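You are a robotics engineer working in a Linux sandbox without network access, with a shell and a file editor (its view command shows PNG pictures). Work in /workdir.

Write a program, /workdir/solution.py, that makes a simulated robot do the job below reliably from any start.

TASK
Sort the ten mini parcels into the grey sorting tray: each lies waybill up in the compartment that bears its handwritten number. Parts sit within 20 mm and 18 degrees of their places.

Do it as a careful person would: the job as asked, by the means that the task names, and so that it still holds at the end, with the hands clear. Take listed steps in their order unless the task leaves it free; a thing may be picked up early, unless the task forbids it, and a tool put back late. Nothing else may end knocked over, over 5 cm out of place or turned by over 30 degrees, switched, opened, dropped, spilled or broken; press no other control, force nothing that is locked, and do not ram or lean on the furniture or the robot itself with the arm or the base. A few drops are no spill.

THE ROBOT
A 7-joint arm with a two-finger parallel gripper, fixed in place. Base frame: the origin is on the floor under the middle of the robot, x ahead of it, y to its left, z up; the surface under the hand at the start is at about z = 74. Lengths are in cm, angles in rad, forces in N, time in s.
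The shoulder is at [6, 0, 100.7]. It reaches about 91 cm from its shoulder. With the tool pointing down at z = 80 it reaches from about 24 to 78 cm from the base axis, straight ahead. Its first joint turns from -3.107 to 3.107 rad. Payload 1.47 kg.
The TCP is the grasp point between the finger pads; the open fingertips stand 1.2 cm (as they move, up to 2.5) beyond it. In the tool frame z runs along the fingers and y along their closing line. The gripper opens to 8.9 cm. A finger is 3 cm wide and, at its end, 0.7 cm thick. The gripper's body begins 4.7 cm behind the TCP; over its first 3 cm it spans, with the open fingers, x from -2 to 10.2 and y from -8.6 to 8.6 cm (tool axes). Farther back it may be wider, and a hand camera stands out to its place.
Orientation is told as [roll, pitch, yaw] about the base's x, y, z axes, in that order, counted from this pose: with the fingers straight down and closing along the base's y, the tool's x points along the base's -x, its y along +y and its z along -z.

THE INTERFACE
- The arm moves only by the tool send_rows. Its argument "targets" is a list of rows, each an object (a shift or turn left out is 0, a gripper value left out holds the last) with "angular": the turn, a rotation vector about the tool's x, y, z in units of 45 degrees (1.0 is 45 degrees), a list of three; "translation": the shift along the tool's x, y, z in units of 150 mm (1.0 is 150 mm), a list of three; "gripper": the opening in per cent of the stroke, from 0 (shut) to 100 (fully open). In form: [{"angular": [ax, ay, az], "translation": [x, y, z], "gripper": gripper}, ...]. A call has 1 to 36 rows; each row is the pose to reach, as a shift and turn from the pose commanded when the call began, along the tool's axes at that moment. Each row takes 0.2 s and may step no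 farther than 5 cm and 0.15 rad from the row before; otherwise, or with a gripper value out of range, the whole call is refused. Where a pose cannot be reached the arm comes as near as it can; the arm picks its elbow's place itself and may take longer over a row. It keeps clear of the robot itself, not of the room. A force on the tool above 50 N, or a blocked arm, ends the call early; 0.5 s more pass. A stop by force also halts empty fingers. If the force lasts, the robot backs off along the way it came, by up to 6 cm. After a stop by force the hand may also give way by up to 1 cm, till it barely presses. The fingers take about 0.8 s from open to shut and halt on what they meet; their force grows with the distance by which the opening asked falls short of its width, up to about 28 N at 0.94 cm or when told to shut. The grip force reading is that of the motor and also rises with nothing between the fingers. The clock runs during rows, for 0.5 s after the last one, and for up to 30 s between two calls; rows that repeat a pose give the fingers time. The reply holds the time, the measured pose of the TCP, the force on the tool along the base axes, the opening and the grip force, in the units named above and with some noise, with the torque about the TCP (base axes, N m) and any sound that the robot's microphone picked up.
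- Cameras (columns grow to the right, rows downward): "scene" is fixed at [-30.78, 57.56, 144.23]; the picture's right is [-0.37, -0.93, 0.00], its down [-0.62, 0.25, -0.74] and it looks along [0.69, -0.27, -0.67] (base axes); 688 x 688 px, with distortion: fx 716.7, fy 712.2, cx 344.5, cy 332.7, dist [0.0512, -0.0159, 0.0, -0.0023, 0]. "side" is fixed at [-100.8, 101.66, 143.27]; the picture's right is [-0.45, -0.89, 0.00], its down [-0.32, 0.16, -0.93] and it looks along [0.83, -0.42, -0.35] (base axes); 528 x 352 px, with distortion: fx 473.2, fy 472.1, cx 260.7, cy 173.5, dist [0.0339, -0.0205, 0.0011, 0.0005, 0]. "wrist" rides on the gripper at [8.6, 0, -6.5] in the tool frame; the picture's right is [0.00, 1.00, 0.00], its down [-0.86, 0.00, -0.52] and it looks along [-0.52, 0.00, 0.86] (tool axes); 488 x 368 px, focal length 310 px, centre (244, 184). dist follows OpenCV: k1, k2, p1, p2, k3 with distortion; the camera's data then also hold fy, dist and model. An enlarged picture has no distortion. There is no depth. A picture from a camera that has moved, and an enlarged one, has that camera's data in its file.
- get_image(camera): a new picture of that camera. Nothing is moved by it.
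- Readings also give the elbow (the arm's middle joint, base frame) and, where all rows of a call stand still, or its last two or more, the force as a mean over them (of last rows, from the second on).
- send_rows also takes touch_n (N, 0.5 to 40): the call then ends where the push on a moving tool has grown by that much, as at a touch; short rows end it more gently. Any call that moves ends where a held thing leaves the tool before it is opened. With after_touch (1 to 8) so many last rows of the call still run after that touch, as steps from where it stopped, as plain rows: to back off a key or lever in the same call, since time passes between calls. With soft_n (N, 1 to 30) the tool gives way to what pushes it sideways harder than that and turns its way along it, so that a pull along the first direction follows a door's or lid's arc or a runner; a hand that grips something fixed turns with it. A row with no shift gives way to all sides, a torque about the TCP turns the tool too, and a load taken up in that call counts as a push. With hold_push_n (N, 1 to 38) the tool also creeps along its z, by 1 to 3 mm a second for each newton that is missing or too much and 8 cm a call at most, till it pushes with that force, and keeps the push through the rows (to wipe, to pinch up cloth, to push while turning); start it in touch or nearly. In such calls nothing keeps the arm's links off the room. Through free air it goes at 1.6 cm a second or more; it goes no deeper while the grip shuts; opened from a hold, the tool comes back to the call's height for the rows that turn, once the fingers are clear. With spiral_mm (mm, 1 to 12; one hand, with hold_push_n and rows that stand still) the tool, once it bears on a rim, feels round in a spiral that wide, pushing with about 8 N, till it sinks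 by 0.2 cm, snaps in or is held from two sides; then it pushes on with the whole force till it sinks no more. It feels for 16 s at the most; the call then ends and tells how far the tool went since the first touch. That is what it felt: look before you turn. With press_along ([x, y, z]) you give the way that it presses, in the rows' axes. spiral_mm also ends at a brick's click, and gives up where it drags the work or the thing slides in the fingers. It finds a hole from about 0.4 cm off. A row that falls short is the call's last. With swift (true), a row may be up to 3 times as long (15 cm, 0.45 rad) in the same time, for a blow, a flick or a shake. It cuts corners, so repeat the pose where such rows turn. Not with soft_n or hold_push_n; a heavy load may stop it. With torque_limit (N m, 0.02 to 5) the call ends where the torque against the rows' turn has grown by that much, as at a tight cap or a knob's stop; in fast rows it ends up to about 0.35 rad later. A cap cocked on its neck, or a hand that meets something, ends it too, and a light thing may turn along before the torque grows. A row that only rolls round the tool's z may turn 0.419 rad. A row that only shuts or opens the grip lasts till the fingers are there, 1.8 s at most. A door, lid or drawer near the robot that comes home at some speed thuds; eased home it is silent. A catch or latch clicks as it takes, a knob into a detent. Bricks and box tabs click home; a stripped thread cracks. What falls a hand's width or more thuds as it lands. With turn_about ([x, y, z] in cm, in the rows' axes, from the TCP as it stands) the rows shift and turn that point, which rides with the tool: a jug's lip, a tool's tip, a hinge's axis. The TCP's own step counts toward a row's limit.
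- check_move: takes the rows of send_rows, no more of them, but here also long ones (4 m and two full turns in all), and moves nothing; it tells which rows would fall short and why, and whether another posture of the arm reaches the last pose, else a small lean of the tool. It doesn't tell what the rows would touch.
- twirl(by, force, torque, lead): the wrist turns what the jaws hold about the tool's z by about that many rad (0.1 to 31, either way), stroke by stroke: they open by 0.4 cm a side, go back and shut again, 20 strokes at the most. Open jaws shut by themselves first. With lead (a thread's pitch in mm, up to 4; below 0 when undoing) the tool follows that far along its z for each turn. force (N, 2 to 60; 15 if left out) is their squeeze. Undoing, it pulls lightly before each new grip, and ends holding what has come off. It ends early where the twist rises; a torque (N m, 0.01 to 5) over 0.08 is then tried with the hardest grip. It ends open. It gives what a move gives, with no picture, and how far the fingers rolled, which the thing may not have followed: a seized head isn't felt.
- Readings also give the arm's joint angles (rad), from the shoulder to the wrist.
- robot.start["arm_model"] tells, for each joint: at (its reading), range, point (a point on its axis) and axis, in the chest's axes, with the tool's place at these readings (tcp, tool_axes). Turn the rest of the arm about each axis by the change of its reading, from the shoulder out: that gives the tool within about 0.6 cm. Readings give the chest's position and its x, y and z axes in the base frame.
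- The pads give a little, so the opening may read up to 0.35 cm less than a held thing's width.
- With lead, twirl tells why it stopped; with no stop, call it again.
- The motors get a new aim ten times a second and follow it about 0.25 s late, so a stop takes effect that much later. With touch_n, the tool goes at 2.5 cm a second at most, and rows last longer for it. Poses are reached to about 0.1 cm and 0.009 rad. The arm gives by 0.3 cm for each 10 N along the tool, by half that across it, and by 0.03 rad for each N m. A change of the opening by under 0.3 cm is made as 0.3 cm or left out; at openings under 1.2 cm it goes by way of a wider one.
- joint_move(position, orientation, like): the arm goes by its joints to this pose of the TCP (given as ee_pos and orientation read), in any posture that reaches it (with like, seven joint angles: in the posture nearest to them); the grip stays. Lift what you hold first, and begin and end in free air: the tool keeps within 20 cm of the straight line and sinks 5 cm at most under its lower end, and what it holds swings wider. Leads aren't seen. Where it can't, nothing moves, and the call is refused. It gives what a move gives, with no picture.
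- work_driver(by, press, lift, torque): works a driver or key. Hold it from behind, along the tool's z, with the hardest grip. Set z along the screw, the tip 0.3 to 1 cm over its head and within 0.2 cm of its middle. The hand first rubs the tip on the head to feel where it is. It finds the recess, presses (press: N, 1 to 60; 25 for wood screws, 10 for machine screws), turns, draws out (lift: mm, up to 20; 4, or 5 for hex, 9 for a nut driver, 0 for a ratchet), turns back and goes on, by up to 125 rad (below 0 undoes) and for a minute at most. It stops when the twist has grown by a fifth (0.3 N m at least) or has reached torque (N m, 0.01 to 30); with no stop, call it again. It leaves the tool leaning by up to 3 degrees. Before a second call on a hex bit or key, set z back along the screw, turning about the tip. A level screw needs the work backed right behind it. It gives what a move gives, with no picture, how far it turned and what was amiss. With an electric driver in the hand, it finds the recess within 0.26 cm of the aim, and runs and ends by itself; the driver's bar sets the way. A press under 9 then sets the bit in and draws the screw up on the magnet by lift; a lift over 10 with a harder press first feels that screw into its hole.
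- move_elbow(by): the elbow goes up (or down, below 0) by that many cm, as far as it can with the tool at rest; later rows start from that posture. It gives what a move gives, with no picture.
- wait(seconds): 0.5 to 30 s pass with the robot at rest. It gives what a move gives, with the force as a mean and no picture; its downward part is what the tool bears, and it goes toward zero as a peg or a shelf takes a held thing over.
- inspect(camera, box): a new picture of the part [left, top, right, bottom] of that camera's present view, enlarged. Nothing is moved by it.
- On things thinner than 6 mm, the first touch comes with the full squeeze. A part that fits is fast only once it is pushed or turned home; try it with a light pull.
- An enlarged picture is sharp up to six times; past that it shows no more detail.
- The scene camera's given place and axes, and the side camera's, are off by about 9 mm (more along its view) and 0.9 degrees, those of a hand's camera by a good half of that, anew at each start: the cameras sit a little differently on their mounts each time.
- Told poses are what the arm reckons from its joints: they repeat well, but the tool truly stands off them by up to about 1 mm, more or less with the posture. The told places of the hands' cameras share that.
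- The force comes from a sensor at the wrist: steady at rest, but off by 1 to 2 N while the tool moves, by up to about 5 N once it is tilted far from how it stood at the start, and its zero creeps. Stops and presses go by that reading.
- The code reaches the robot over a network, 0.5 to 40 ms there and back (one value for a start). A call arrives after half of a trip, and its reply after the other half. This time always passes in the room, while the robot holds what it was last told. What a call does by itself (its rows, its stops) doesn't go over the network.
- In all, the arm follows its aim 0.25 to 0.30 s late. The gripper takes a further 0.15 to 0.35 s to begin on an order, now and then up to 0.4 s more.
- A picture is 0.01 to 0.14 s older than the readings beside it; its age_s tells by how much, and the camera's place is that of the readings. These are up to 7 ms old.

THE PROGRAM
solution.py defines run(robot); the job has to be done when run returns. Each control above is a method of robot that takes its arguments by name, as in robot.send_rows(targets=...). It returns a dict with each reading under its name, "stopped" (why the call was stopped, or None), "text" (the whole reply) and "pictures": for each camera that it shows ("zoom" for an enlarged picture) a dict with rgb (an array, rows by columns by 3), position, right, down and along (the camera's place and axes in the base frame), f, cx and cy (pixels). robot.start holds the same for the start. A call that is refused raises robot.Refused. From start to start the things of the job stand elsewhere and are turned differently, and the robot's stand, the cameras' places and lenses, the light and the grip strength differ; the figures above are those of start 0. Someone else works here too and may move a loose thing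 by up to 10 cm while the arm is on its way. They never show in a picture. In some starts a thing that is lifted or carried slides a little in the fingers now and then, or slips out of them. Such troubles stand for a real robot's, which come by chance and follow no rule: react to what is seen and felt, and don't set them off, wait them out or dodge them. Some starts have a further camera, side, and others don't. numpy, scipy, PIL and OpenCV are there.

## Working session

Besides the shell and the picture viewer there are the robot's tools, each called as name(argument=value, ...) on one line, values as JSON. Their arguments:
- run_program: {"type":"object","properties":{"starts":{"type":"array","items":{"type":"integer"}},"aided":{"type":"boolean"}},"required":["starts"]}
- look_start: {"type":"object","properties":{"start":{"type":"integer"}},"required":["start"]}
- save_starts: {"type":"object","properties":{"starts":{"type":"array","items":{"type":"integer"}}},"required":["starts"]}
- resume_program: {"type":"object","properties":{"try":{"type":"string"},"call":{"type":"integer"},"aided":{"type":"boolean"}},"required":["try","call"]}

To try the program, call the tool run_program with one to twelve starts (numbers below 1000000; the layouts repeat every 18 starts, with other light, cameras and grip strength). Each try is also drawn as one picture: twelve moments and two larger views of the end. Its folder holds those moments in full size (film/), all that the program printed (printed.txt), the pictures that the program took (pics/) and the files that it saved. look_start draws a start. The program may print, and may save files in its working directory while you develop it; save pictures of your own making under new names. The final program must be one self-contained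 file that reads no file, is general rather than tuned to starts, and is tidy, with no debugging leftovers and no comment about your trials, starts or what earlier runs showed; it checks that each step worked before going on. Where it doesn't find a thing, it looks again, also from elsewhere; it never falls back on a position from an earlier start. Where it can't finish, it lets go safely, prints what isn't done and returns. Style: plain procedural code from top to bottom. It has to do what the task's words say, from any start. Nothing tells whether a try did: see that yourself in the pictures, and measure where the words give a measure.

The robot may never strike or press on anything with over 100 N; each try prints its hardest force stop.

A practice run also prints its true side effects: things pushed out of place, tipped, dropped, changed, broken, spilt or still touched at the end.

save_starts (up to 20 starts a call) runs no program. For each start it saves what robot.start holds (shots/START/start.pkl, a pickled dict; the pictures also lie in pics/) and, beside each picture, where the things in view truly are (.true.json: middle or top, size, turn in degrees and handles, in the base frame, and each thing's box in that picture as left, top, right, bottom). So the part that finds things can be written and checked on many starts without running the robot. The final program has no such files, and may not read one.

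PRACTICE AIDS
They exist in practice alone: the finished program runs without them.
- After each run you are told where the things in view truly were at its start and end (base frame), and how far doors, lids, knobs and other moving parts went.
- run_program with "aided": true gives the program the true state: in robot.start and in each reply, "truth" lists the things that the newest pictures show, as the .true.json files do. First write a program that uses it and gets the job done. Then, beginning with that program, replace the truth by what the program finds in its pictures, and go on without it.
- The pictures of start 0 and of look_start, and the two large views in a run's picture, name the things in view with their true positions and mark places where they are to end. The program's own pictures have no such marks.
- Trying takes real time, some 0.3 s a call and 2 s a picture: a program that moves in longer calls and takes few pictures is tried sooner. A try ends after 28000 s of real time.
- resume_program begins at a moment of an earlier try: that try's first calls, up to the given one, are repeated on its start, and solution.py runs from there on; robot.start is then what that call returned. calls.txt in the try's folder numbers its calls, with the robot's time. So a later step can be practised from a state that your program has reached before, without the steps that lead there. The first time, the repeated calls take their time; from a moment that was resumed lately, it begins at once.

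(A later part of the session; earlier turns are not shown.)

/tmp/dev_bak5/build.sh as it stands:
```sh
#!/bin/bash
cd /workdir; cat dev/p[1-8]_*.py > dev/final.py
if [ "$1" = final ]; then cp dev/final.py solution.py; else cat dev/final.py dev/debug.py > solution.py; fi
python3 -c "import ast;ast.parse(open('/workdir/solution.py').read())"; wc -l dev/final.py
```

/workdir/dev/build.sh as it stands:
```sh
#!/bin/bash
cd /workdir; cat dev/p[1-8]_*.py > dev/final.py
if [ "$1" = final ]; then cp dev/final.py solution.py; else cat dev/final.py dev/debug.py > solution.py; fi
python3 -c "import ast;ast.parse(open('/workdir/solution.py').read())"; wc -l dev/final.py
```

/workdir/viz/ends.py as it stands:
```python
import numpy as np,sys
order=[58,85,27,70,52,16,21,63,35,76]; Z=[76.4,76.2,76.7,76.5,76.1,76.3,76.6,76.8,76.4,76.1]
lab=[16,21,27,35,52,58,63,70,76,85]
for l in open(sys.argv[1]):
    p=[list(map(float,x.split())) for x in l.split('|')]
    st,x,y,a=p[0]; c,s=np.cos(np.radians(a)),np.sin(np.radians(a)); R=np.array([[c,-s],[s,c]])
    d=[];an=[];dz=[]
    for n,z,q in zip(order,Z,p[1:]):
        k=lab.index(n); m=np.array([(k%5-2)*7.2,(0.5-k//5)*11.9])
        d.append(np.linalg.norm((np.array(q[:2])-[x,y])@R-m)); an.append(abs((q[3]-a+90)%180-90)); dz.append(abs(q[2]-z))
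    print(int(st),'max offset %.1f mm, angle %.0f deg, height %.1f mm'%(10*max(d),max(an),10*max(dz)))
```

View /workdir/viz/a.png

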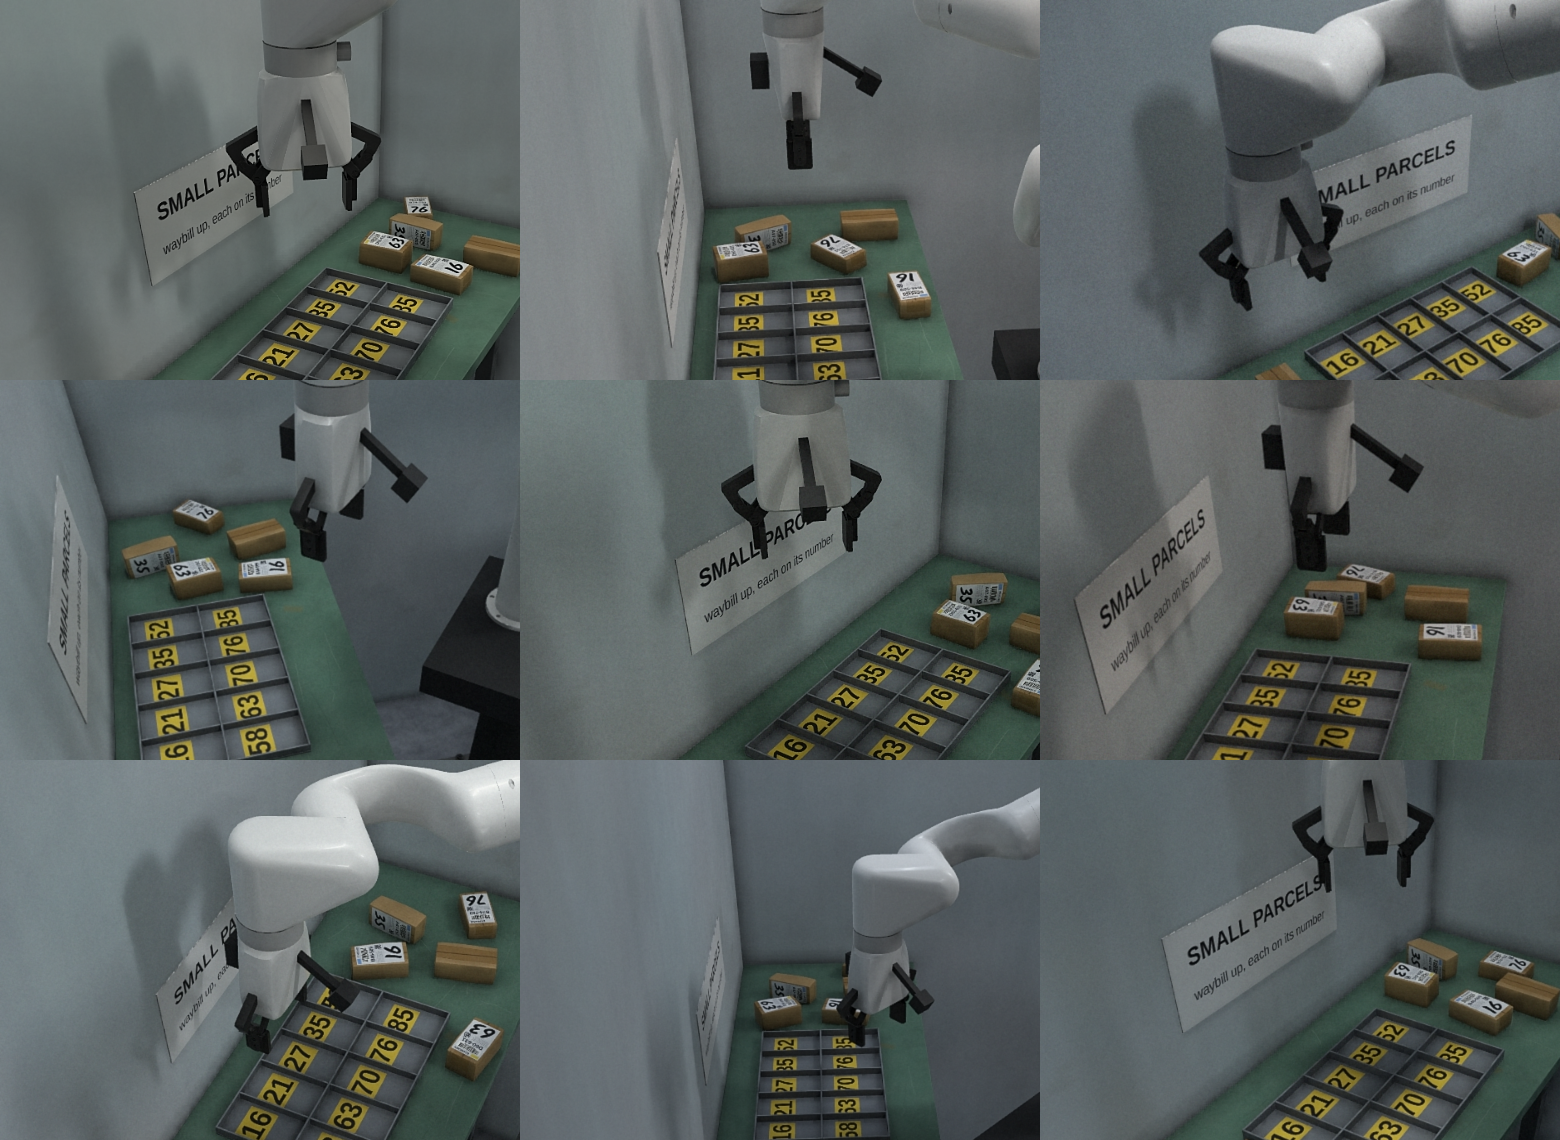

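run_program(starts=[78,79,80,81,82,83,84,85,86,87,88,89])

```text
start 78: the program ran to its end; ended at 780 s after 529 calls; force stops 0; side effects: none; picture: runs/031_start78/film.png
truly, at the start (base frame, cm): 
truly, at the end (base frame, cm): sorting tray middle [51.4, 3.5, 74.9], turned -83.0 degrees; mini parcel middle [44.0, 17.2, 76.4], turned -83.0 degrees; mini parcel middle [47.2, -11.4, 76.2], turned 96.0 degrees; mini parcel middle [57.1, 4.2, 76.7], turned 97.0 degrees; mini parcel middle [45.7, 2.8, 76.5], turned -84.0 degrees; mini parcel middle [58.8, -10.1, 76.1], turned -84.0 degrees; mini parcel middle [55.5, 18.4, 76.3], turned 97.0 degrees; mini parcel middle [56.5, 11.3, 76.6], turned 95.0 degrees; mini parcel middle [44.8, 9.9, 76.8], turned -83.0 degrees; mini parcel middle [58.1, -3.0, 76.4], turned 96.0 degrees; mini parcel middle [46.4, -4.3, 76.1], turned -83.0 degrees
All ten parcels lie waybill up in their compartments.

start 79: the program ran to its end; ended at 778 s after 546 calls; force stops 0; side effects: none; picture: runs/031_start79/film.png
truly, at the start (base frame, cm): 
truly, at the end (base frame, cm): sorting tray middle [45.9, 5.4, 74.9], turned -86.0 degrees; mini parcel middle [38.9, 19.3, 76.4], turned -87.0 degrees; mini parcel middle [41.0, -9.5, 76.2], turned 94.0 degrees; mini parcel middle [52.0, 5.7, 76.7], turned -86.0 degrees; mini parcel middle [40.2, 4.7, 76.5], turned -87.0 degrees; mini parcel middle [52.8, -8.6, 76.1], turned 93.0 degrees; mini parcel middle [50.7, 20.0, 76.3], turned -87.0 degrees; mini parcel middle [51.6, 12.9, 76.6], turned 93.0 degrees; mini parcel middle [39.7, 12.0, 76.8], turned 94.0 degrees; mini parcel middle [52.3, -1.4, 76.4], turned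 93.0 degrees; mini parcel middle [40.6, -2.5, 76.1], turned 94.0 degrees
All ten parcels lie waybill up in their compartments.

start 80: the program ran to its end; ended at 825 s after 596 calls; force stops 0; side effects: none; picture: runs/031_start80/film.png
truly, at the start (base frame, cm): 
truly, at the end (base frame, cm): sorting tray middle [43.5, -8.2, 74.9], turned -98.0 degrees; mini parcel middle [39.8, 7.0, 76.4], turned -98.0 degrees; mini parcel middle [35.8, -21.6, 76.2], turned -98.0 degrees; mini parcel middle [49.6, -9.0, 76.7], turned -98.0 degrees; mini parcel middle [37.8, -7.4, 76.5], turned -98.0 degrees; mini parcel middle [47.7, -23.3, 76.1], turned 82.0 degrees; mini parcel middle [51.5, 5.3, 76.3], turned -98.0 degrees; mini parcel middle [50.3, -1.8, 76.6], turned 82.0 degrees; mini parcel middle [38.7, -0.3, 76.8], turned 83.0 degrees; mini parcel middle [48.6, -16.1, 76.4], turned -99.0 degrees; mini parcel middle [36.8, -14.4, 76.1], turned -97.0 degrees
Trying again: a parcel slipped out of the fingers.
Trying again: a parcel slipped out of the fingers.
All ten parcels lie waybill up in their compartments.

start 81: the program ran to its end; ended at 752 s after 532 calls; force stops 0; side effects: none; picture: runs/031_start81/film.png
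truly, at the start (base frame, cm): 
truly, at the end (base frame, cm): sorting tray middle [45.0, 41.5, 74.9], turned -41.0 degrees; mini parcel middle [30.4, 46.6, 76.4], turned 138.0 degrees; mini parcel middle [51.8, 27.5, 76.2], turned 139.0 degrees; mini parcel middle [49.1, 46.1, 76.7], turned -41.0 degrees; mini parcel middle [41.2, 37.1, 76.5], turned 139.0 degrees; mini parcel middle [59.4, 36.6, 76.1], turned -41.0 degrees; mini parcel middle [38.1, 55.4, 76.3], turned -42.0 degrees; mini parcel middle [43.6, 50.8, 76.6], turned 138.0 degrees; mini parcel middle [35.8, 41.9, 76.8], turned 140.0 degrees; mini parcel middle [54.2, 41.3, 76.4], turned -42.0 degrees; mini parcel middle [46.5, 32.3, 76.1], turned 139.0 degrees
All ten parcels lie waybill up in their compartments.

start 82: the program ran to its end; ended at 1026 s after 726 calls; force stops 0; side effects: none; picture: runs/031_start82/film.png
truly, at the start (base frame, cm): 
truly, at the end (base frame, cm): sorting tray middle [44.7, 32.4, 74.9], turned -46.0 degrees; mini parcel middle [30.6, 38.9, 76.4], turned 133.0 degrees; mini parcel middle [50.2, 17.9, 76.2], turned 134.0 degrees; mini parcel middle [49.0, 36.6, 76.7], turned -46.0 degrees; mini parcel middle [40.5, 28.5, 76.5], turned 133.0 degrees; mini parcel middle [58.7, 26.3, 76.1], turned 133.0 degrees; mini parcel middle [39.2, 47.1, 76.3], turned -47.0 degrees; mini parcel middle [44.1, 41.9, 76.6], turned 133.0 degrees; mini parcel middle [35.5, 33.5, 76.8], turned 134.0 degrees; mini parcel middle [53.5, 31.5, 76.4], turned -46.0 degrees; mini parcel middle [45.3, 23.1, 76.1], turned -46.0 degrees
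Trying again: a parcel was not where the fingers went for it.
Trying again: a parcel slipped out of the fingers.
Trying again: a parcel slipped out of the fingers.
Trying again: a parcel slipped out of the fingers.
Trying again: a parcel slipped out of the fingers.
Trying again: a parcel slipped out of the fingers.
Trying again: a parcel slipped out of the fingers.
All ten parcels lie waybill up in their compartments.

start 83: the program ran to its end; ended at 784 s after 563 calls; force stops 0; side effects: none; picture: runs/031_start83/film.png
truly, at the start (base frame, cm): 
truly, at the end (base frame, cm): sorting tray middle [37.3, 39.7, 74.9], turned -35.0 degrees; mini parcel middle [22.1, 43.4, 76.4], turned -35.0 degrees; mini parcel middle [45.5, 26.4, 76.2], turned 144.0 degrees; mini parcel middle [40.8, 44.6, 76.7], turned 144.0 degrees; mini parcel middle [33.9, 34.8, 76.5], turned 145.0 degrees; mini parcel middle [52.5, 36.1, 76.1], turned 145.0 degrees; mini parcel middle [29.2, 53.0, 76.3], turned -35.0 degrees; mini parcel middle [34.9, 48.7, 76.6], turned 144.0 degrees; mini parcel middle [28.1, 39.0, 76.8], turned -35.0 degrees; mini parcel middle [46.7, 40.4, 76.4], turned -36.0 degrees; mini parcel middle [39.9, 30.8, 76.1], turned -36.0 degrees
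Trying again: a parcel slipped out of the fingers.
Trying again: a parcel slipped out of the fingers.
All ten parcels lie waybill up in their compartments.

start 84: the program ran to its end; ended at 928 s after 667 calls; force stops 0; side effects: none; picture: runs/031_start84/film.png
truly, at the start (base frame, cm): 
truly, at the end (base frame, cm): sorting tray middle [47.6, -10.5, 74.9], turned -89.0 degrees; mini parcel middle [41.5, 3.9, 76.4], turned 91.0 degrees; mini parcel middle [41.6, -24.9, 76.2], turned -89.0 degrees; mini parcel middle [53.4, -10.2, 76.7], turned -89.0 degrees; mini parcel middle [41.8, -10.7, 76.5], turned 91.0 degrees; mini parcel middle [53.7, -24.7, 76.1], turned 91.0 degrees; mini parcel middle [53.4, 4.1, 76.3], turned -90.0 degrees; mini parcel middle [53.4, -3.1, 76.6], turned 90.0 degrees; mini parcel middle [41.7, -3.5, 76.8], turned -88.0 degrees; mini parcel middle [53.5, -17.1, 76.4], turned -91.0 degrees; mini parcel middle [41.9, -17.7, 76.1], turned 91.0 degrees
Trying again: a parcel was not where the fingers went for it.
Trying again: a parcel slipped out of the fingers.
Trying again: a parcel slipped out of the fingers.
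Trying again: a parcel slipped out of the fingers.
Trying again: a parcel slipped out of the fingers.
All ten parcels lie waybill up in their compartments.

start 85: the program ran to its end; ended at 811 s after 568 calls; force stops 0; side effects: none; picture: runs/031_start85/film.png
truly, at the start (base frame, cm): 
truly, at the end (base frame, cm): sorting tray middle [47.8, 2.9, 74.9], turned -85.0 degrees; mini parcel middle [40.4, 16.8, 76.4], turned -84.0 degrees; mini parcel middle [43.2, -11.9, 76.2], turned 95.0 degrees; mini parcel middle [53.8, 3.5, 76.7], turned -84.0 degrees; mini parcel middle [42.0, 2.5, 76.5], turned 95.0 degrees; mini parcel middle [54.9, -10.7, 76.1], turned 95.0 degrees; mini parcel middle [52.1, 17.8, 76.3], turned 95.0 degrees; mini parcel middle [52.8, 10.7, 76.6], turned 95.0 degrees; mini parcel middle [41.4, 9.5, 76.8], turned -84.0 degrees; mini parcel middle [54.4, -3.7, 76.4], turned 95.0 degrees; mini parcel middle [42.5, -4.8, 76.1], turned -85.0 degrees
Trying again: a parcel was not where the fingers went for it.
All ten parcels lie waybill up in their compartments.

start 86: the program ran to its end; ended at 794 s after 545 calls; force stops 0; side effects: none; picture: runs/031_start86/film.png
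truly, at the start (base frame, cm): sorting tray middle [45.3, 40.6, 74.9], turned -48.0 degrees; mini parcel middle [20.1, 52.6, 76.0], turned 120.0 degrees; mini parcel middle [14.0, 58.4, 76.5], turned 131.0 degrees; mini parcel middle [31.7, 60.0, 76.3], turned -54.0 degrees; mini parcel middle [29.6, 70.2, 76.1], turned 130.0 degrees; mini parcel middle [14.9, 72.5, 75.7], turned -11.0 degrees; mini parcel middle [51.0, 14.6, 75.9], turned -55.0 degrees; mini parcel middle [58.2, 5.9, 76.2], turned 145.0 degrees; mini parcel middle [61.5, 21.7, 76.4], turned 140.0 degrees; mini parcel middle [72.5, 20.3, 76.5], turned 157.0 degrees; mini parcel middle [73.0, 4.2, 75.7], turned -93.0 degrees
truly, at the end (base frame, cm): sorting tray middle [45.3, 40.6, 74.9], turned -48.0 degrees; mini parcel middle [31.2, 47.2, 76.4], turned 132.0 degrees; mini parcel middle [50.7, 26.0, 76.2], turned -48.0 degrees; mini parcel middle [49.6, 44.6, 76.7], turned -48.0 degrees; mini parcel middle [41.0, 36.7, 76.5], turned -48.0 degrees; mini parcel middle [59.4, 33.9, 76.1], turned -47.0 degrees; mini parcel middle [40.0, 55.1, 76.3], turned -48.0 degrees; mini parcel middle [44.9, 50.0, 76.6], turned 131.0 degrees; mini parcel middle [36.3, 41.8, 76.8], turned 133.0 degrees; mini parcel middle [54.5, 39.2, 76.4], turned -48.0 degrees; mini parcel middle [45.8, 31.3, 76.1], turned 133.0 degrees
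Trying again: a parcel was not where the fingers went for it.
All ten parcels lie waybill up in their compartments.

start 87: the program ran to its end; ended at 765 s after 537 calls; force stops 0; side effects: none; picture: runs/031_start87/film.png
truly, at the start (base frame, cm): 
truly, at the end (base frame, cm): sorting tray middle [42.0, 28.2, 74.9], turned -42.0 degrees; mini parcel middle [27.3, 33.4, 76.4], turned -42.0 degrees; mini parcel middle [48.6, 14.1, 76.2], turned -43.0 degrees; mini parcel middle [46.1, 32.6, 76.7], turned -43.0 degrees; mini parcel middle [38.0, 23.9, 76.5], turned -42.0 degrees; mini parcel middle [56.6, 22.9, 76.1], turned -42.0 degrees; mini parcel middle [35.4, 42.4, 76.3], turned -43.0 degrees; mini parcel middle [40.7, 37.5, 76.6], turned 137.0 degrees; mini parcel middle [32.8, 28.8, 76.8], turned -42.0 degrees; mini parcel middle [51.3, 27.6, 76.4], turned -43.0 degrees; mini parcel middle [43.4, 19.0, 76.1], turned -42.0 degrees
All ten parcels lie waybill up in their compartments.

start 88: the program ran to its end; ended at 785 s after 553 calls; force stops 0; side effects: none; picture: runs/031_start88/film.png
truly, at the start (base frame, cm): 
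truly, at the end (base frame, cm): sorting tray middle [50.3, -9.8, 74.9], turned -89.0 degrees; mini parcel middle [44.1, 4.5, 76.4], turned 91.0 degrees; mini parcel middle [44.8, -24.3, 76.2], turned 92.0 degrees; mini parcel middle [56.3, -9.7, 76.7], turned -89.0 degrees; mini parcel middle [44.5, -9.9, 76.5], turned 91.0 degrees; mini parcel middle [56.6, -24.0, 76.1], turned 92.0 degrees; mini parcel middle [55.6, 4.7, 76.3], turned 92.0 degrees; mini parcel middle [56.0, -2.5, 76.6], turned 91.0 degrees; mini parcel middle [44.1, -2.7, 76.8], turned 92.0 degrees; mini parcel middle [56.2, -16.9, 76.4], turned -90.0 degrees; mini parcel middle [44.6, -17.2, 76.1], turned 92.0 degrees
Trying again: a parcel was not where the fingers went for it.
All ten parcels lie waybill up in their compartments.

start 89: the program ran to its end; ended at 864 s after 603 calls; force stops 0; side effects: none; picture: runs/031_start89/film.png
truly, at the start (base frame, cm): 
truly, at the end (base frame, cm): sorting tray middle [45.8, -6.7, 74.9], turned -88.0 degrees; mini parcel middle [39.6, 7.6, 76.4], turned -88.0 degrees; mini parcel middle [40.2, -21.2, 76.2], turned -88.0 degrees; mini parcel middle [51.9, -6.6, 76.7], turned -88.0 degrees; mini parcel middle [40.0, -7.0, 76.5], turned 92.0 degrees; mini parcel middle [51.8, -21.0, 76.1], turned -89.0 degrees; mini parcel middle [51.5, 7.9, 76.3], turned -89.0 degrees; mini parcel middle [51.5, 0.6, 76.6], turned 91.0 degrees; mini parcel middle [39.6, 0.3, 76.8], turned 92.0 degrees; mini parcel middle [51.8, -13.7, 76.4], turned 90.0 degrees; mini parcel middle [40.0, -14.1, 76.1], turned 92.0 degrees
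Trying again: a parcel slipped out of the fingers.
All ten parcels lie waybill up in their compartments.
```

```bash
cd /workdir && cat > viz/e031.txt <<'E'
78 51.4 3.5 -83|44.0 17.2 76.4 -83|47.2 -11.4 76.2 96|57.1 4.2 76.7 97|45.7 2.8 76.5 -84|58.8 -10.1 76.1 -84|55.5 18.4 76.3 97|56.5 11.3 76.6 95|44.8 9.9 76.8 -83|58.1 -3.0 76.4 96|46.4 -4.3 76.1 -83
79 45.9 5.4 -86|38.9 19.3 76.4 -87|41.0 -9.5 76.2 94|52.0 5.7 76.7 -86|40.2 4.7 76.5 -87|52.8 -8.6 76.1 93|50.7 20.0 76.3 -87|51.6 12.9 76.6 93|39.7 12.0 76.8 94|52.3 -1.4 76.4 93|40.6 -2.5 76.1 94
80 43.5 -8.2 -98|39.8 7.0 76.4 -98|35.8 -21.6 76.2 -98|49.6 -9.0 76.7 -98|37.8 -7.4 76.5 -98|47.7 -23.3 76.1 82|51.5 5.3 76.3 -98|50.3 -1.8 76.6 82|38.7 -0.3 76.8 83|48.6 -16.1 76.4 -99|36.8 -14.4 76.1 -97
81 45.0 41.5 -41|30.4 46.6 76.4 138|51.8 27.5 76.2 139|49.1 46.1 76.7 -41|41.2 37.1 76.5 139|59.4 36.6 76.1 -41|38.1 55.4 76.3 -42|43.6 50.8 76.6 138|35.8 41.9 76.8 140|54.2 41.3 76.4 -42|46.5 32.3 76.1 139
82 44.7 32.4 -46|30.6 38.9 76.4 133|50.2 17.9 76.2 134|49.0 36.6 76.7 -46|40.5 28.5 76.5 133|58.7 26.3 76.1 133|39.2 47.1 76.3 -47|44.1 41.9 76.6 133|35.5 33.5 76.8 134|53.5 31.5 76.4 -46|45.3 23.1 76.1 -46
83 37.3 39.7 -35|22.1 43.4 76.4 -35|45.5 26.4 76.2 144|40.8 44.6 76.7 144|33.9 34.8 76.5 145|52.5 36.1 76.1 145|29.2 53.0 76.3 -35|34.9 48.7 76.6 144|28.1 39.0 76.8 -35|46.7 40.4 76.4 -36|39.9 30.8 76.1 -36
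84 47.6 -10.5 -89|41.5 3.9 76.4 91|41.6 -24.9 76.2 -89|53.4 -10.2 76.7 -89|41.8 -10.7 76.5 91|53.7 -24.7 76.1 91|53.4 4.1 76.3 -90|53.4 -3.1 76.6 90|41.7 -3.5 76.8 -88|53.5 -17.1 76.4 -91|41.9 -17.7 76.1 91
85 47.8 2.9 -85|40.4 16.8 76.4 -84|43.2 -11.9 76.2 95|53.8 3.5 76.7 -84|42.0 2.5 76.5 95|54.9 -10.7 76.1 95|52.1 17.8 76.3 95|52.8 10.7 76.6 95|41.4 9.5 76.8 -84|54.4 -3.7 76.4 95|42.5 -4.8 76.1 -85
86 45.3 40.6 -48|31.2 47.2 76.4 132|50.7 26.0 76.2 -48|49.6 44.6 76.7 -48|41.0 36.7 76.5 -48|59.4 33.9 76.1 -47|40.0 55.1 76.3 -48|44.9 50.0 76.6 131|36.3 41.8 76.8 133|54.5 39.2 76.4 -48|45.8 31.3 76.1 133
87 42.0 28.2 -42|27.3 33.4 76.4 -42|48.6 14.1 76.2 -43|46.1 32.6 76.7 -43|38.0 23.9 76.5 -42|56.6 22.9 76.1 -42|35.4 42.4 76.3 -43|40.7 37.5 76.6 137|32.8 28.8 76.8 -42|51.3 27.6 76.4 -43|43.4 19.0 76.1 -42
88 50.3 -9.8 -89|44.1 4.5 76.4 91|44.8 -24.3 76.2 92|56.3 -9.7 76.7 -89|44.5 -9.9 76.5 91|56.6 -24.0 76.1 92|55.6 4.7 76.3 92|56.0 -2.5 76.6 91|44.1 -2.7 76.8 92|56.2 -16.9 76.4 -90|44.6 -17.2 76.1 92
89 45.8 -6.7 -88|39.6 7.6 76.4 -88|40.2 -21.2 76.2 -88|51.9 -6.6 76.7 -88|40.0 -7.0 76.5 92|51.8 -21.0 76.1 -89|51.5 7.9 76.3 -89|51.5 0.6 76.6 91|39.6 0.3 76.8 92|51.8 -13.7 76.4 90|40.0 -14.1 76.1 92
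E
python3 viz/ends.py viz/e031.txt; cat viz/contact.py; sed -n 80,150p runs/031_start82/calls.txt | cut -c1-200
```

```text
78 max offset 2.9 mm, angle 2 deg, height 0.0 mm
79 max offset 3.7 mm, angle 1 deg, height 0.0 mm
80 max offset 3.1 mm, angle 1 deg, height 0.0 mm
81 max offset 3.8 mm, angle 1 deg, height 0.0 mm
82 max offset 5.0 mm, angle 1 deg, height 0.0 mm
83 max offset 3.3 mm, angle 1 deg, height 0.0 mm
84 max offset 5.2 mm, angle 2 deg, height 0.0 mm
85 max offset 3.7 mm, angle 1 deg, height 0.0 mm
86 max offset 2.9 mm, angle 1 deg, height 0.0 mm
87 max offset 2.4 mm, angle 1 deg, height 0.0 mm
88 max offset 4.0 mm, angle 1 deg, height 0.0 mm
89 max offset 4.6 mm, angle 2 deg, height 0.0 mm
import sys,glob,os,cv2,numpy as np,json
d=glob.glob(f'/workdir/runs/{sys.argv[1]}')[0]
calls=[l.split() for l in open(d+'/calls.txt')]
pc=[c for c in calls if c[3] in('get_image','inspect')]
fs=sorted([f for f in glob.glob(d+'/pics/*.png') if not os.path.basename(f).startswith('000')],key=lambda f:int(os.path.basename(f).split('_')[0]))
print(len(pc),len(fs))
lo,hi=map(float,sys.argv[2].split('-')); w=int(sys.argv[3]) if len(sys.argv)>3 else 200
ims=[]
for c,f in zip(pc,fs):
    if lo<=float(c[1])<=hi:
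        im=cv2.resize(cv2.imread(f),(w,w*3//4),interpolation=cv2.INTER_AREA); cv2.putText(im,f'c{c[0]} {float(c[1]):.0f}s',(2,12),0,0.42,(0,255,255),1); ims.append(im)
cols=1600//w
while len(ims)%cols: ims.append(ims[0]*0)
cv2.imwrite('/workdir/viz/a.png',np.vstack([np.hstack(ims[i:i+cols]) for i in range(0,len(ims),cols)]))
80 86.2 s joint_move
81 86.2 s get_image
82 91.1 s joint_move
83 91.1 s get_image
84 93.3 s joint_move
85 93.4 s get_image
86 93.4 s inspect
87 96.2 s send_rows
88 101.8 s joint_move
89 101.8 s get_image
90 102.8 s send_rows
91 105.7 s send_rows
92 105.7 s get_image
93 106.9 s send_rows
94 108.2 s send_rows
95 109.4 s send_rows
96 112.9 s send_rows
97 112.9 s get_image
98 113.8 s send_rows
99 115.9 s send_rows
100 118.3 s send_rows
101 119.4 s send_rows
102 121.4 s send_rows
103 121.4 s get_image
104 123.1 s joint_move
105 124.5 s send_rows
106 124.5 s get_image
107 127.8 s joint_move
108 127.8 s get_image
109 129.4 s joint_move
110 129.5 s get_image
111 129.5 s inspect
112 131.4 s send_rows
113 132.6 s joint_move
114 136.3 s joint_move
115 137.9 s joint_move
116 137.9 s get_image
117 138.9 s send_rows
118 141.6 s send_rows
119 141.7 s get_image
120 143.0 s send_rows
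121 144.2 s send_rows
122 145.7 s send_rows
123 146.8 s send_rows
124 147.8 s send_rows
125 148.7 s send_rows
126 151.1 s joint_move
127 152.6 s send_rows
128 152.6 s get_image
129 155.1 s joint_move
130 155.1 s get_image
131 157.9 s joint_move
132 157.9 s get_image
133 159.9 s joint_move
134 159.9 s get_image
135 161.5 s joint_move
136 161.5 s get_image
137 162.6 s joint_move
138 164.6 s joint_move
139 165.7 s joint_move
140 165.7 s get_image
141 165.8 s inspect
142 167.5 s send_rows
143 168.9 s joint_move
144 168.9 s get_image
145 169.9 s send_rows
146 173.0 s send_rows
147 173.0 s get_image
148 174.2 s send_rows
149 175.1 s send_rows
150 176.8 s send_rows
```

View /workdir/runs/031_start82/film.png

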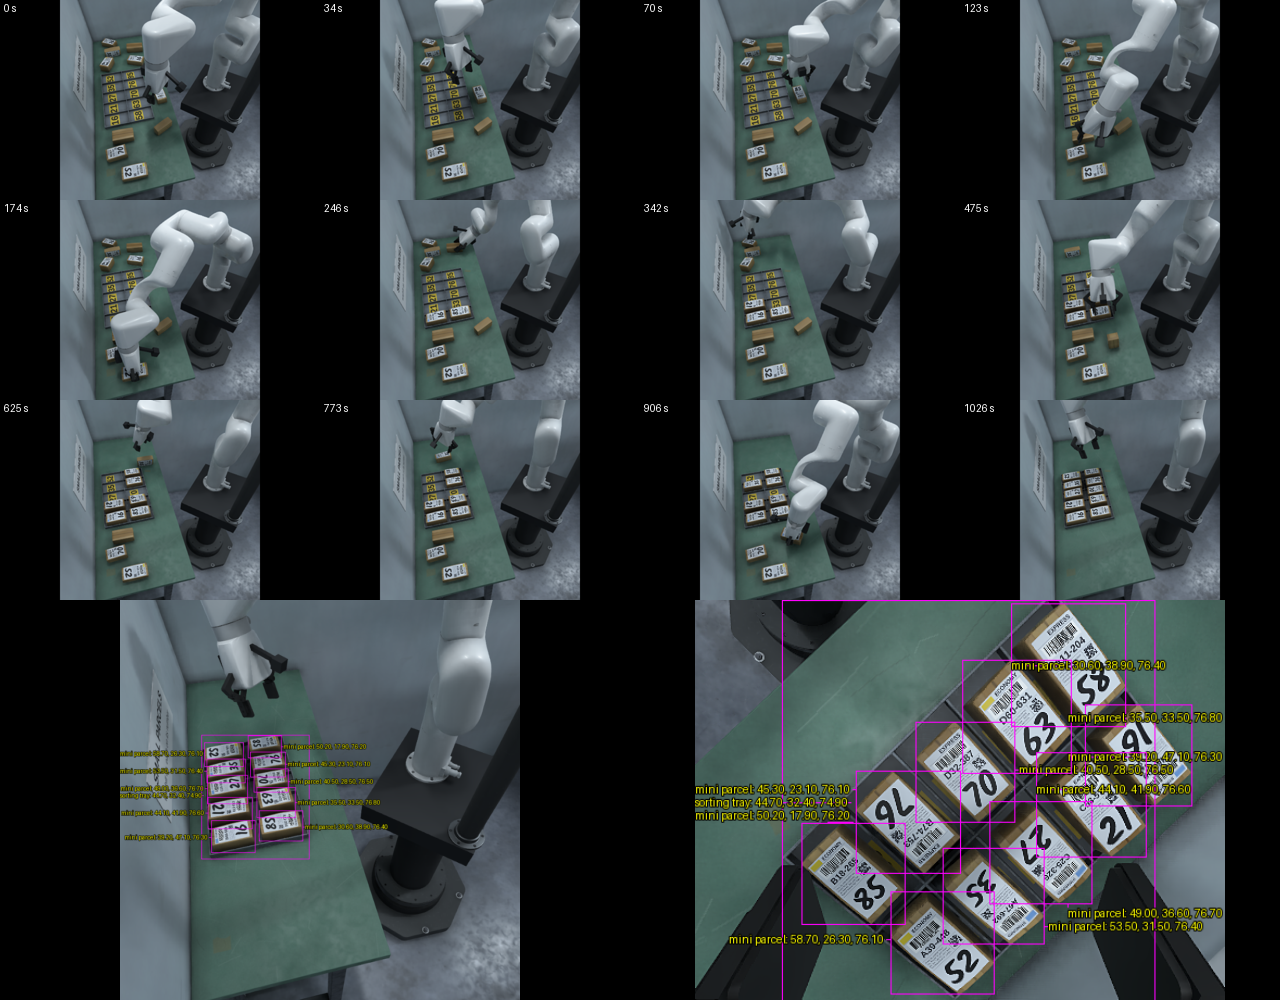

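```bash
cd /workdir && cp solution.py dev/bak5/solution_final_031.py && dev/build.sh && cat dev/debug.py
```

```text
2037 dev/final.py


# ======== development logging (not part of the final program)
import pickle, time, traceback, os
_log=open('log.txt','w'); _t0=time.time(); _S=[None]; _pics=[]; _events=[]
np.set_printoptions(precision=2,suppress=True,linewidth=200)
def L(*a):
    print(f'[{time.time()-_t0:5.0f} c{_calls[0]}]',*a,file=_log,flush=True)
_calls=[0]
def desc(s,p):
    if p is None: return 'None'
    x=local(s.table.pose,p.pose[:3,3]); n=getattr(p,'place',None)
    return f"#{s.numbers[n] if n is not None else '?'} tb({x[0]:.1f},{x[1]:.1f}) z{p.pose[2,3]-s.floor:.2f} up{p.pose[2,:3]} size{p.size}"
def eul(T): return np.degrees(Rotation.from_matrix(T[:3,:3]@TOOL_DOWN).as_euler('ZXY')).round(0)
def _wrap(name,after=None,before=None):
    f=globals()[name]
    def g(*a,**k):
        if before: before(*a,**k)
        t=time.time(); r=f(*a,**k)
        if after: after(r,time.time()-t,*a,**k)
        return r
    globals()[name]=g
def _state(s):
    import copy
    return copy.deepcopy({k:v for k,v in vars(s).items() if k not in('robot','digits','chance','sighting')})
def _wv(r,t,s,picture):
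    if not any(p is picture for p,_ in _pics): _pics.append((picture,dict(call=_calls[0],state=_state(s))))
_wrap('wrist_view',_wv)
_wrap('get_bearings',lambda r,t,s:(L('bearings corr',s.correction[:3,3],np.degrees(Rotation.from_matrix(s.correction[:3,:3]).as_rotvec()),'floor',round(s.floor,2),'table',s.table.pose[:2,3],s.table.size,'tray',s.tray.pose[:3,3],local(s.table.pose,s.tray.pose[:3,3]),s.numbers),[L('   ',desc(s,p)) for p in s.parcels]))
_wrap('refit_parcel',lambda r,t,s,p,v,*a,**k:L('  refit',len(v),'views good',r.good,'share %.2f'%r.share,'moved %.2f %.2f'%apart(r.box.pose,p.pose),r.box.size))
_wrap('study',lambda r,t,s,p:L('study ->',desc(s,r),'misfit',None if r.misfit is None else np.sort(r.misfit)[:2]),lambda s,p:L('STUDY',desc(s,p),'n',len(s.parcels)))
_wrap('plan_carry',lambda r,t,s,p,g,goals:L(f'  plan {t:.1f}s grasps {len(g)} goals {len(goals.poses)} tray {goals.in_tray} ->',None if r is None else f"grasp {eul(r.grasp.tool)} {getattr(r.grasp,'kind',[0]*4)[3]} open {r.grasp.opening:.1f} cost {r.grasp.cost:.1f} goal {local(s.table.pose,r.goal[:3,3])} up {r.goal[2,:3].round(1)} hand {eul(r.route[-1])} level {(r.route[-1]@r.grasp.hold)[2,3]-r.goal[2,3]:.1f}"))
_h=[None]; _fit=[None]
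def _mh(r,t,s):
    g=s.held[1]; d=np.linalg.inv(frame(origin=_h[0][:3,3]))@g.hold; L('  hold shift',d[:3,3],'turn',np.degrees(Rotation.from_matrix(g.hold[:3,:3]@_h[0][:3,:3].T).as_rotvec()).round(1),'gap',s.gap)
_wrap('follow_print',lambda r,*a:L('  PRINT LOST') if r is None else None)
_wrap('fit_box',lambda r,*a,**k:_fit.__setitem__(0,r))
_wrap('measure_hold',_mh,lambda s:_h.__setitem__(0,s.held[1].hold))
_c=[0]
_wrap('squeeze',lambda r,t,s,w:L('  squeeze',r,'steps',_calls[0]-_c[0],'gap',s.gap,'of %.2f asked %.2f'%(w,s.asked),'F',s.grip) if _calls[0]>_c[0] or s.held is None else None,lambda s,w:_c.__setitem__(0,_calls[0]))
_wrap('lower',lambda r,t,s,tool,*a:L('  lowered',r,'dz %.2f'%(s.tool[2,3]-tool[2,3]),'touch' if s.stopped else 'no touch','F',s.grip,s.joints))
_wrap('follow',lambda r,t,s,poses,**k:None if r or k.get('step')==0.12 else L('  follow stopped',s.stopped,k,'off %.2f %.2f'%apart(s.tool,poses[-1]),s.joints))
_wrap('travel',lambda r,t,s,g:None if r else L('  travel failed',g))
_p=[None]
def _pl(r,t,s,plan):
    p=_p[0]; L('placed',desc(s,p),'sorted',is_sorted(s,p),(np.linalg.inv(compartments(s)[p.place])@p.pose)[:3,3] if p.place is not None else '')
_wrap('place',_pl,lambda s,plan:_p.__setitem__(0,s.held[0]))
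_wrap('search_stray',lambda r,t,s,*a:L('  stray',desc(s,r),None if r is None else local(s.tray.pose,r.pose[:3,3])))
_wrap('plan_slide',lambda r,t,s,p:L('  SLIDE',None if r is None else (r.shift[:3,3],eul(r.tool))))
_wrap('take_stock',lambda r,t,s:L('STOCK',len(s.parcels)))
_wrap('inspect_tray',lambda r,t,s:(L('INSPECT',r),[L('   ',desc(s,p),(np.linalg.inv(compartments(s)[p.place])@p.pose)[:3,3] if p.place is not None else '') for p in s.parcels]))
_ti=Trouble.__init__
def _tinit(self,m): _ti(self,m); L('TROUBLE',m); _events.append(m)
Trouble.__init__=_tinit
class _Robot:
    def __init__(s,r): s._r=r; s.start=r.start; s.Refused=r.Refused
    def __getattr__(s,n):
        def f(**k):
            _calls[0]+=1
            try: r=getattr(s._r,n)(**k)
            except s._r.Refused as e: L('  REFUSED',n,e); raise
            extra=[x for x in r if x not in ('stopped','text','t','ee_pos','orientation','force','mean force','wrist_torque','finger_gap','grasp_force','joint angles','elbow','chest position','chest axes','pictures','truth','taken',"joints allow a turn about the tool's z of") and 'times' not in x and x!='stops so far' and not x.startswith('stopped in row')]
            if extra: L('  extra',n,{x:r[x] for x in extra})
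            return r
        return f
_run=run
def run(robot):
    try: _run(_Robot(robot))
    finally:
        L('END'); pickle.dump([({k:v for k,v in p.items() if k!='rgb'},m) for p,m in _pics],open('pics.pkl','wb'))
_wrap('calibrate',lambda r,t,s,*a:L('calibrate',r,_fit[0].good,'%.2f'%_fit[0].share,s.tray.pose[:3,3]))
_wrap('is_gone',lambda r,t,p,*a:L('  GONE',p.place,p.pose[:3,3]) if r else None)
_rl=[]
_wrap('read_label',lambda r,t,s,floor,v:_rl.append('-' if r is None else f"{np.min(r,0).argmin()}:{np.min(r)*100:.0f}"))
_wrap('read_labels',lambda r,t,s,v:(L('LABELS',r,*_rl),_rl.clear()))
```

run_program(starts=[82,84])

```text
start 82: the program ran to its end; ended at 818 s after 583 calls; force stops 0; side effects: none; picture: runs/032_start82/film.png
truly, at the start (base frame, cm): 
truly, at the end (base frame, cm): sorting tray middle [44.7, 32.4, 74.9], turned -46.0 degrees; mini parcel middle [30.6, 38.9, 76.4], turned 133.0 degrees; mini parcel middle [50.4, 17.9, 76.2], turned -46.0 degrees; mini parcel middle [49.0, 36.7, 76.7], turned -46.0 degrees; mini parcel middle [40.5, 28.2, 76.5], turned 133.0 degrees; mini parcel middle [58.7, 26.3, 76.1], turned 134.0 degrees; mini parcel middle [39.2, 47.1, 76.3], turned -47.0 degrees; mini parcel middle [44.1, 41.8, 76.6], turned 133.0 degrees; mini parcel middle [35.7, 33.5, 76.8], turned 134.0 degrees; mini parcel middle [53.8, 31.6, 76.4], turned -47.0 degrees; mini parcel middle [45.3, 23.1, 76.1], turned -46.0 degrees
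Trying again: a parcel slipped out of the fingers.
Trying again: a parcel slipped out of the fingers.
All ten parcels lie waybill up in their compartments.

start 84: the program ran to its end; ended at 835 s after 605 calls; force stops 0; side effects: none; picture: runs/032_start84/film.png
truly, at the start (base frame, cm): 
truly, at the end (base frame, cm): sorting tray middle [47.6, -10.5, 74.9], turned -89.0 degrees; mini parcel middle [41.6, 4.0, 76.4], turned 91.0 degrees; mini parcel middle [41.7, -25.0, 76.2], turned 91.0 degrees; mini parcel middle [53.3, -10.3, 76.7], turned -89.0 degrees; mini parcel middle [41.8, -10.5, 76.5], turned 90.0 degrees; mini parcel middle [53.7, -24.7, 76.1], turned 91.0 degrees; mini parcel middle [53.3, 4.1, 76.3], turned -90.0 degrees; mini parcel middle [53.5, -3.1, 76.6], turned 90.0 degrees; mini parcel middle [41.5, -3.3, 76.8], turned 91.0 degrees; mini parcel middle [53.4, -17.2, 76.4], turned -91.0 degrees; mini parcel middle [41.8, -17.7, 76.1], turned 91.0 degrees
Trying again: a parcel slipped out of the fingers.
Trying again: a parcel slipped out of the fingers.
All ten parcels lie waybill up in their compartments.
```

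```bash
cd /workdir && dev/build.sh final && cmp solution.py dev/bak5/solution_final_031.py && echo restored; for n in 82 84; do echo == $n; grep -n -B7 -A3 TROUBLE runs/032_start$n/log.txt | cut -c1-220; grep "squeeze True" runs/032_start$n/log.txt | awk '{printf "%s ", $NF}'; echo; done
```

```text
2037 dev/final.py
restored
== 82
146-[  546 c357] study -> #21 tb(26.0,-5.9) z2.15 up[ 0. -0.  1.] size[10.39  5.16  4.29] misfit [0.1  0.33]
147-[  549 c357]   plan 0.2s grasps 141 goals 330 tray True -> grasp [-137.   -0.   10.] 1.9 open 7.4 cost -1.8 goal [-9.41  9.06  3.65] up [-0. -0.  1.] hand [-136.   -0.   10.] level 7.3
148-[  554 c360]   refit 1 views good 103 share 0.94 moved 0.00 0.00 [10.39  5.16  4.29]
149-[  558 c363]   refit 1 views good 87 share 0.87 moved 0.08 0.00 [10.39  5.16  4.29]
150-[  561 c365]   squeeze True steps 1 gap 5.21 of 5.16 asked 4.98 F 9.2
151-[  562 c366]   follow stopped stopped in row 3: the held thing left the tool; the commanded pose is now the measured one {'step': 1.0} off 0.01 0.00 [ 0.12  0.29 -0.04  2.2   0.24  0.53 -0.88]
152-[  564 c368]   squeeze False steps 2 gap 4.21 of 5.16 asked 4.17 F 0.1
153:[  564 c368] TROUBLE a parcel slipped out of the fingers
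154-[  572 c376]   refit 3 views good 216 share 0.97 moved 0.08 0.01 [10.35  5.12  4.35]
155-[  572 c376] STUDY #? tb(34.1,7.2) z2.48 up[-0.  1. -0.] size[9.93 4.95 3.95] n 10
156-[  578 c382]   refit 3 views good 173 share 0.82 moved 0.10 0.02 [9.97 5.06 3.9 ]
--
208-[  788 c506] study -> #85 tb(-33.5,-6.0) z1.76 up[0. 0. 1.] size[8.97 4.93 3.51] misfit [0.12 0.2 ]
209-[  790 c506]   plan 0.1s grasps 139 goals 330 tray True -> grasp [-107.   -0.   -0.] 1.6 open 7.1 cost -1.6 goal [12.4  -2.45  3.26] up [0. 0. 1.] hand [-136.   -0.    0.] level 7.3
210-[  793 c509]   refit 1 views good 107 share 0.99 moved 0.02 0.00 [8.97 4.93 3.51]
211-[  796 c512]   refit 1 views good 103 share 0.95 moved 0.08 0.01 [8.97 4.93 3.51]
212-[  799 c514]   squeeze True steps 1 gap 4.89 of 4.93 asked 4.66 F 8.9
213-[  802 c516]   follow stopped stopped in row 4: the held thing left the tool; the commanded pose is now the measured one {'step': 2.0} off 44.36 0.51 [ 1.37  0.21 -0.04  2.11  0.02  0.82  0.04]
214-[  803 c518]   squeeze False steps 2 gap 3.81 of 4.89 asked 3.79 F 0.1
215:[  803 c518] TROUBLE a parcel slipped out of the fingers
216-[  813 c526]   refit 3 views good 181 share 0.94 moved 0.12 0.01 [8.9  4.94 3.57]
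217-[  813 c526] STUDY #? tb(-33.5,-5.8) z1.79 up[ 0. -0.  1.] size[8.9  4.94 3.57] n 10
218-[  820 c532]   refit 3 views good 192 share 1.00 moved 0.02 0.01 [8.95 4.91 3.53]
9.2 10.4 11.4 9.8 13.0 9.4 8.8 13.7 14.6 14.2 14.3 9.2 11.8 9.1 13.9 7.1 11.9 8.9 9.3 13.0 
== 84
49-[  165 c121] study -> #76 tb(26.7,-4.4) z1.68 up[ 0. -0.  1.] size[9.3  5.38 3.36] misfit [0.06 0.18]
50-[  166 c121]   plan 0.1s grasps 129 goals 330 tray True -> grasp [132.   0.   0.] 1.3 open 7.6 cost -1.2 goal [ 7.08 -1.78  3.18] up [0. 0. 1.] hand [-179.   -0.    0.] level 4.0
51-[  171 c124]   refit 1 views good 101 share 0.87 moved 0.05 0.00 [9.3  5.38 3.36]
52-[  175 c127]   refit 1 views good 103 share 0.89 moved 0.09 0.01 [9.3  5.38 3.36]
53-[  179 c130]   squeeze True steps 2 gap 5.29 of 5.38 asked 4.83 F 11.6
54-[  184 c132]   follow stopped stopped in row 9: the held thing left the tool; the commanded pose is now the measured one {'step': 2.0} off 6.56 0.20 [-0.72  0.08  0.12  2.39 -0.02  0.67 -0.41]
55-[  185 c133]   squeeze False steps 1 gap 4.44 of 5.29 asked 4.43 F 0.1
56:[  185 c133] TROUBLE a parcel slipped out of the fingers
57-[  193 c141]   refit 3 views good 186 share 0.93 moved 0.11 0.01 [9.34 5.43 3.3 ]
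58-[  194 c141]   stray #? tb(21.8,-4.9) z1.71 up[-0.  0.  1.] size[9.3  5.38 3.36] [-21.92   9.07   0.76]
59-[  194 c141] STUDY #? tb(11.5,-14.8) z1.80 up[0. 0. 1.] size[9.87 5.36 3.6 ] n 10
--
145-[  541 c358] study -> #27 tb(-26.5,-6.0) z2.26 up[ 0. -0.  1.] size[9.69 5.28 4.52] misfit [0.06 0.17]
146-[  544 c358]   plan 0.2s grasps 141 goals 330 tray True -> grasp [1. 0. 0.] 2.3 open 7.5 cost -2.4 goal [-0.09 10.14  3.76] up [-0. -0.  1.] hand [ 1.  0. -0.] level 7.3
147-[  553 c361]   refit 1 views good 113 share 0.96 moved 0.07 0.01 [9.69 5.28 4.52]
148-[  556 c364]   refit 1 views good 79 share 0.84 moved 0.08 0.02 [9.69 5.28 4.52]
149-[  560 c367]   squeeze True steps 2 gap 5.24 of 5.28 asked 4.74 F 14.7
150-[  564 c369]   follow stopped stopped in row 4: the held thing left the tool; the commanded pose is now the measured one {'step': 2.0} off 29.13 0.01 [ 0.5  -0.26 -0.09  2.65 -0.03  0.75 -2.72]
151-[  565 c370]   squeeze False steps 1 gap 4.35 of 5.24 asked 4.34 F 0.0
152:[  565 c370] TROUBLE a parcel slipped out of the fingers
153-[  574 c378]   refit 3 views good 203 share 0.97 moved 0.04 0.00 [9.61 5.27 4.56]
154-[  574 c378] STUDY #? tb(-34.1,3.2) z2.48 up[0. 1. 0.] size[9.   4.97 3.75] n 10
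155-[  583 c388]   refit 3 views good 187 share 0.97 moved 0.06 0.01 [8.91 4.94 3.56]
15.0 9.4 11.6 11.2 9.3 11.9 14.8 8.1 11.6 12.5 7.7 14.7 12.0 14.6 14.4 11.6 11.8 14.4 7.1 15.2 15.2 
```

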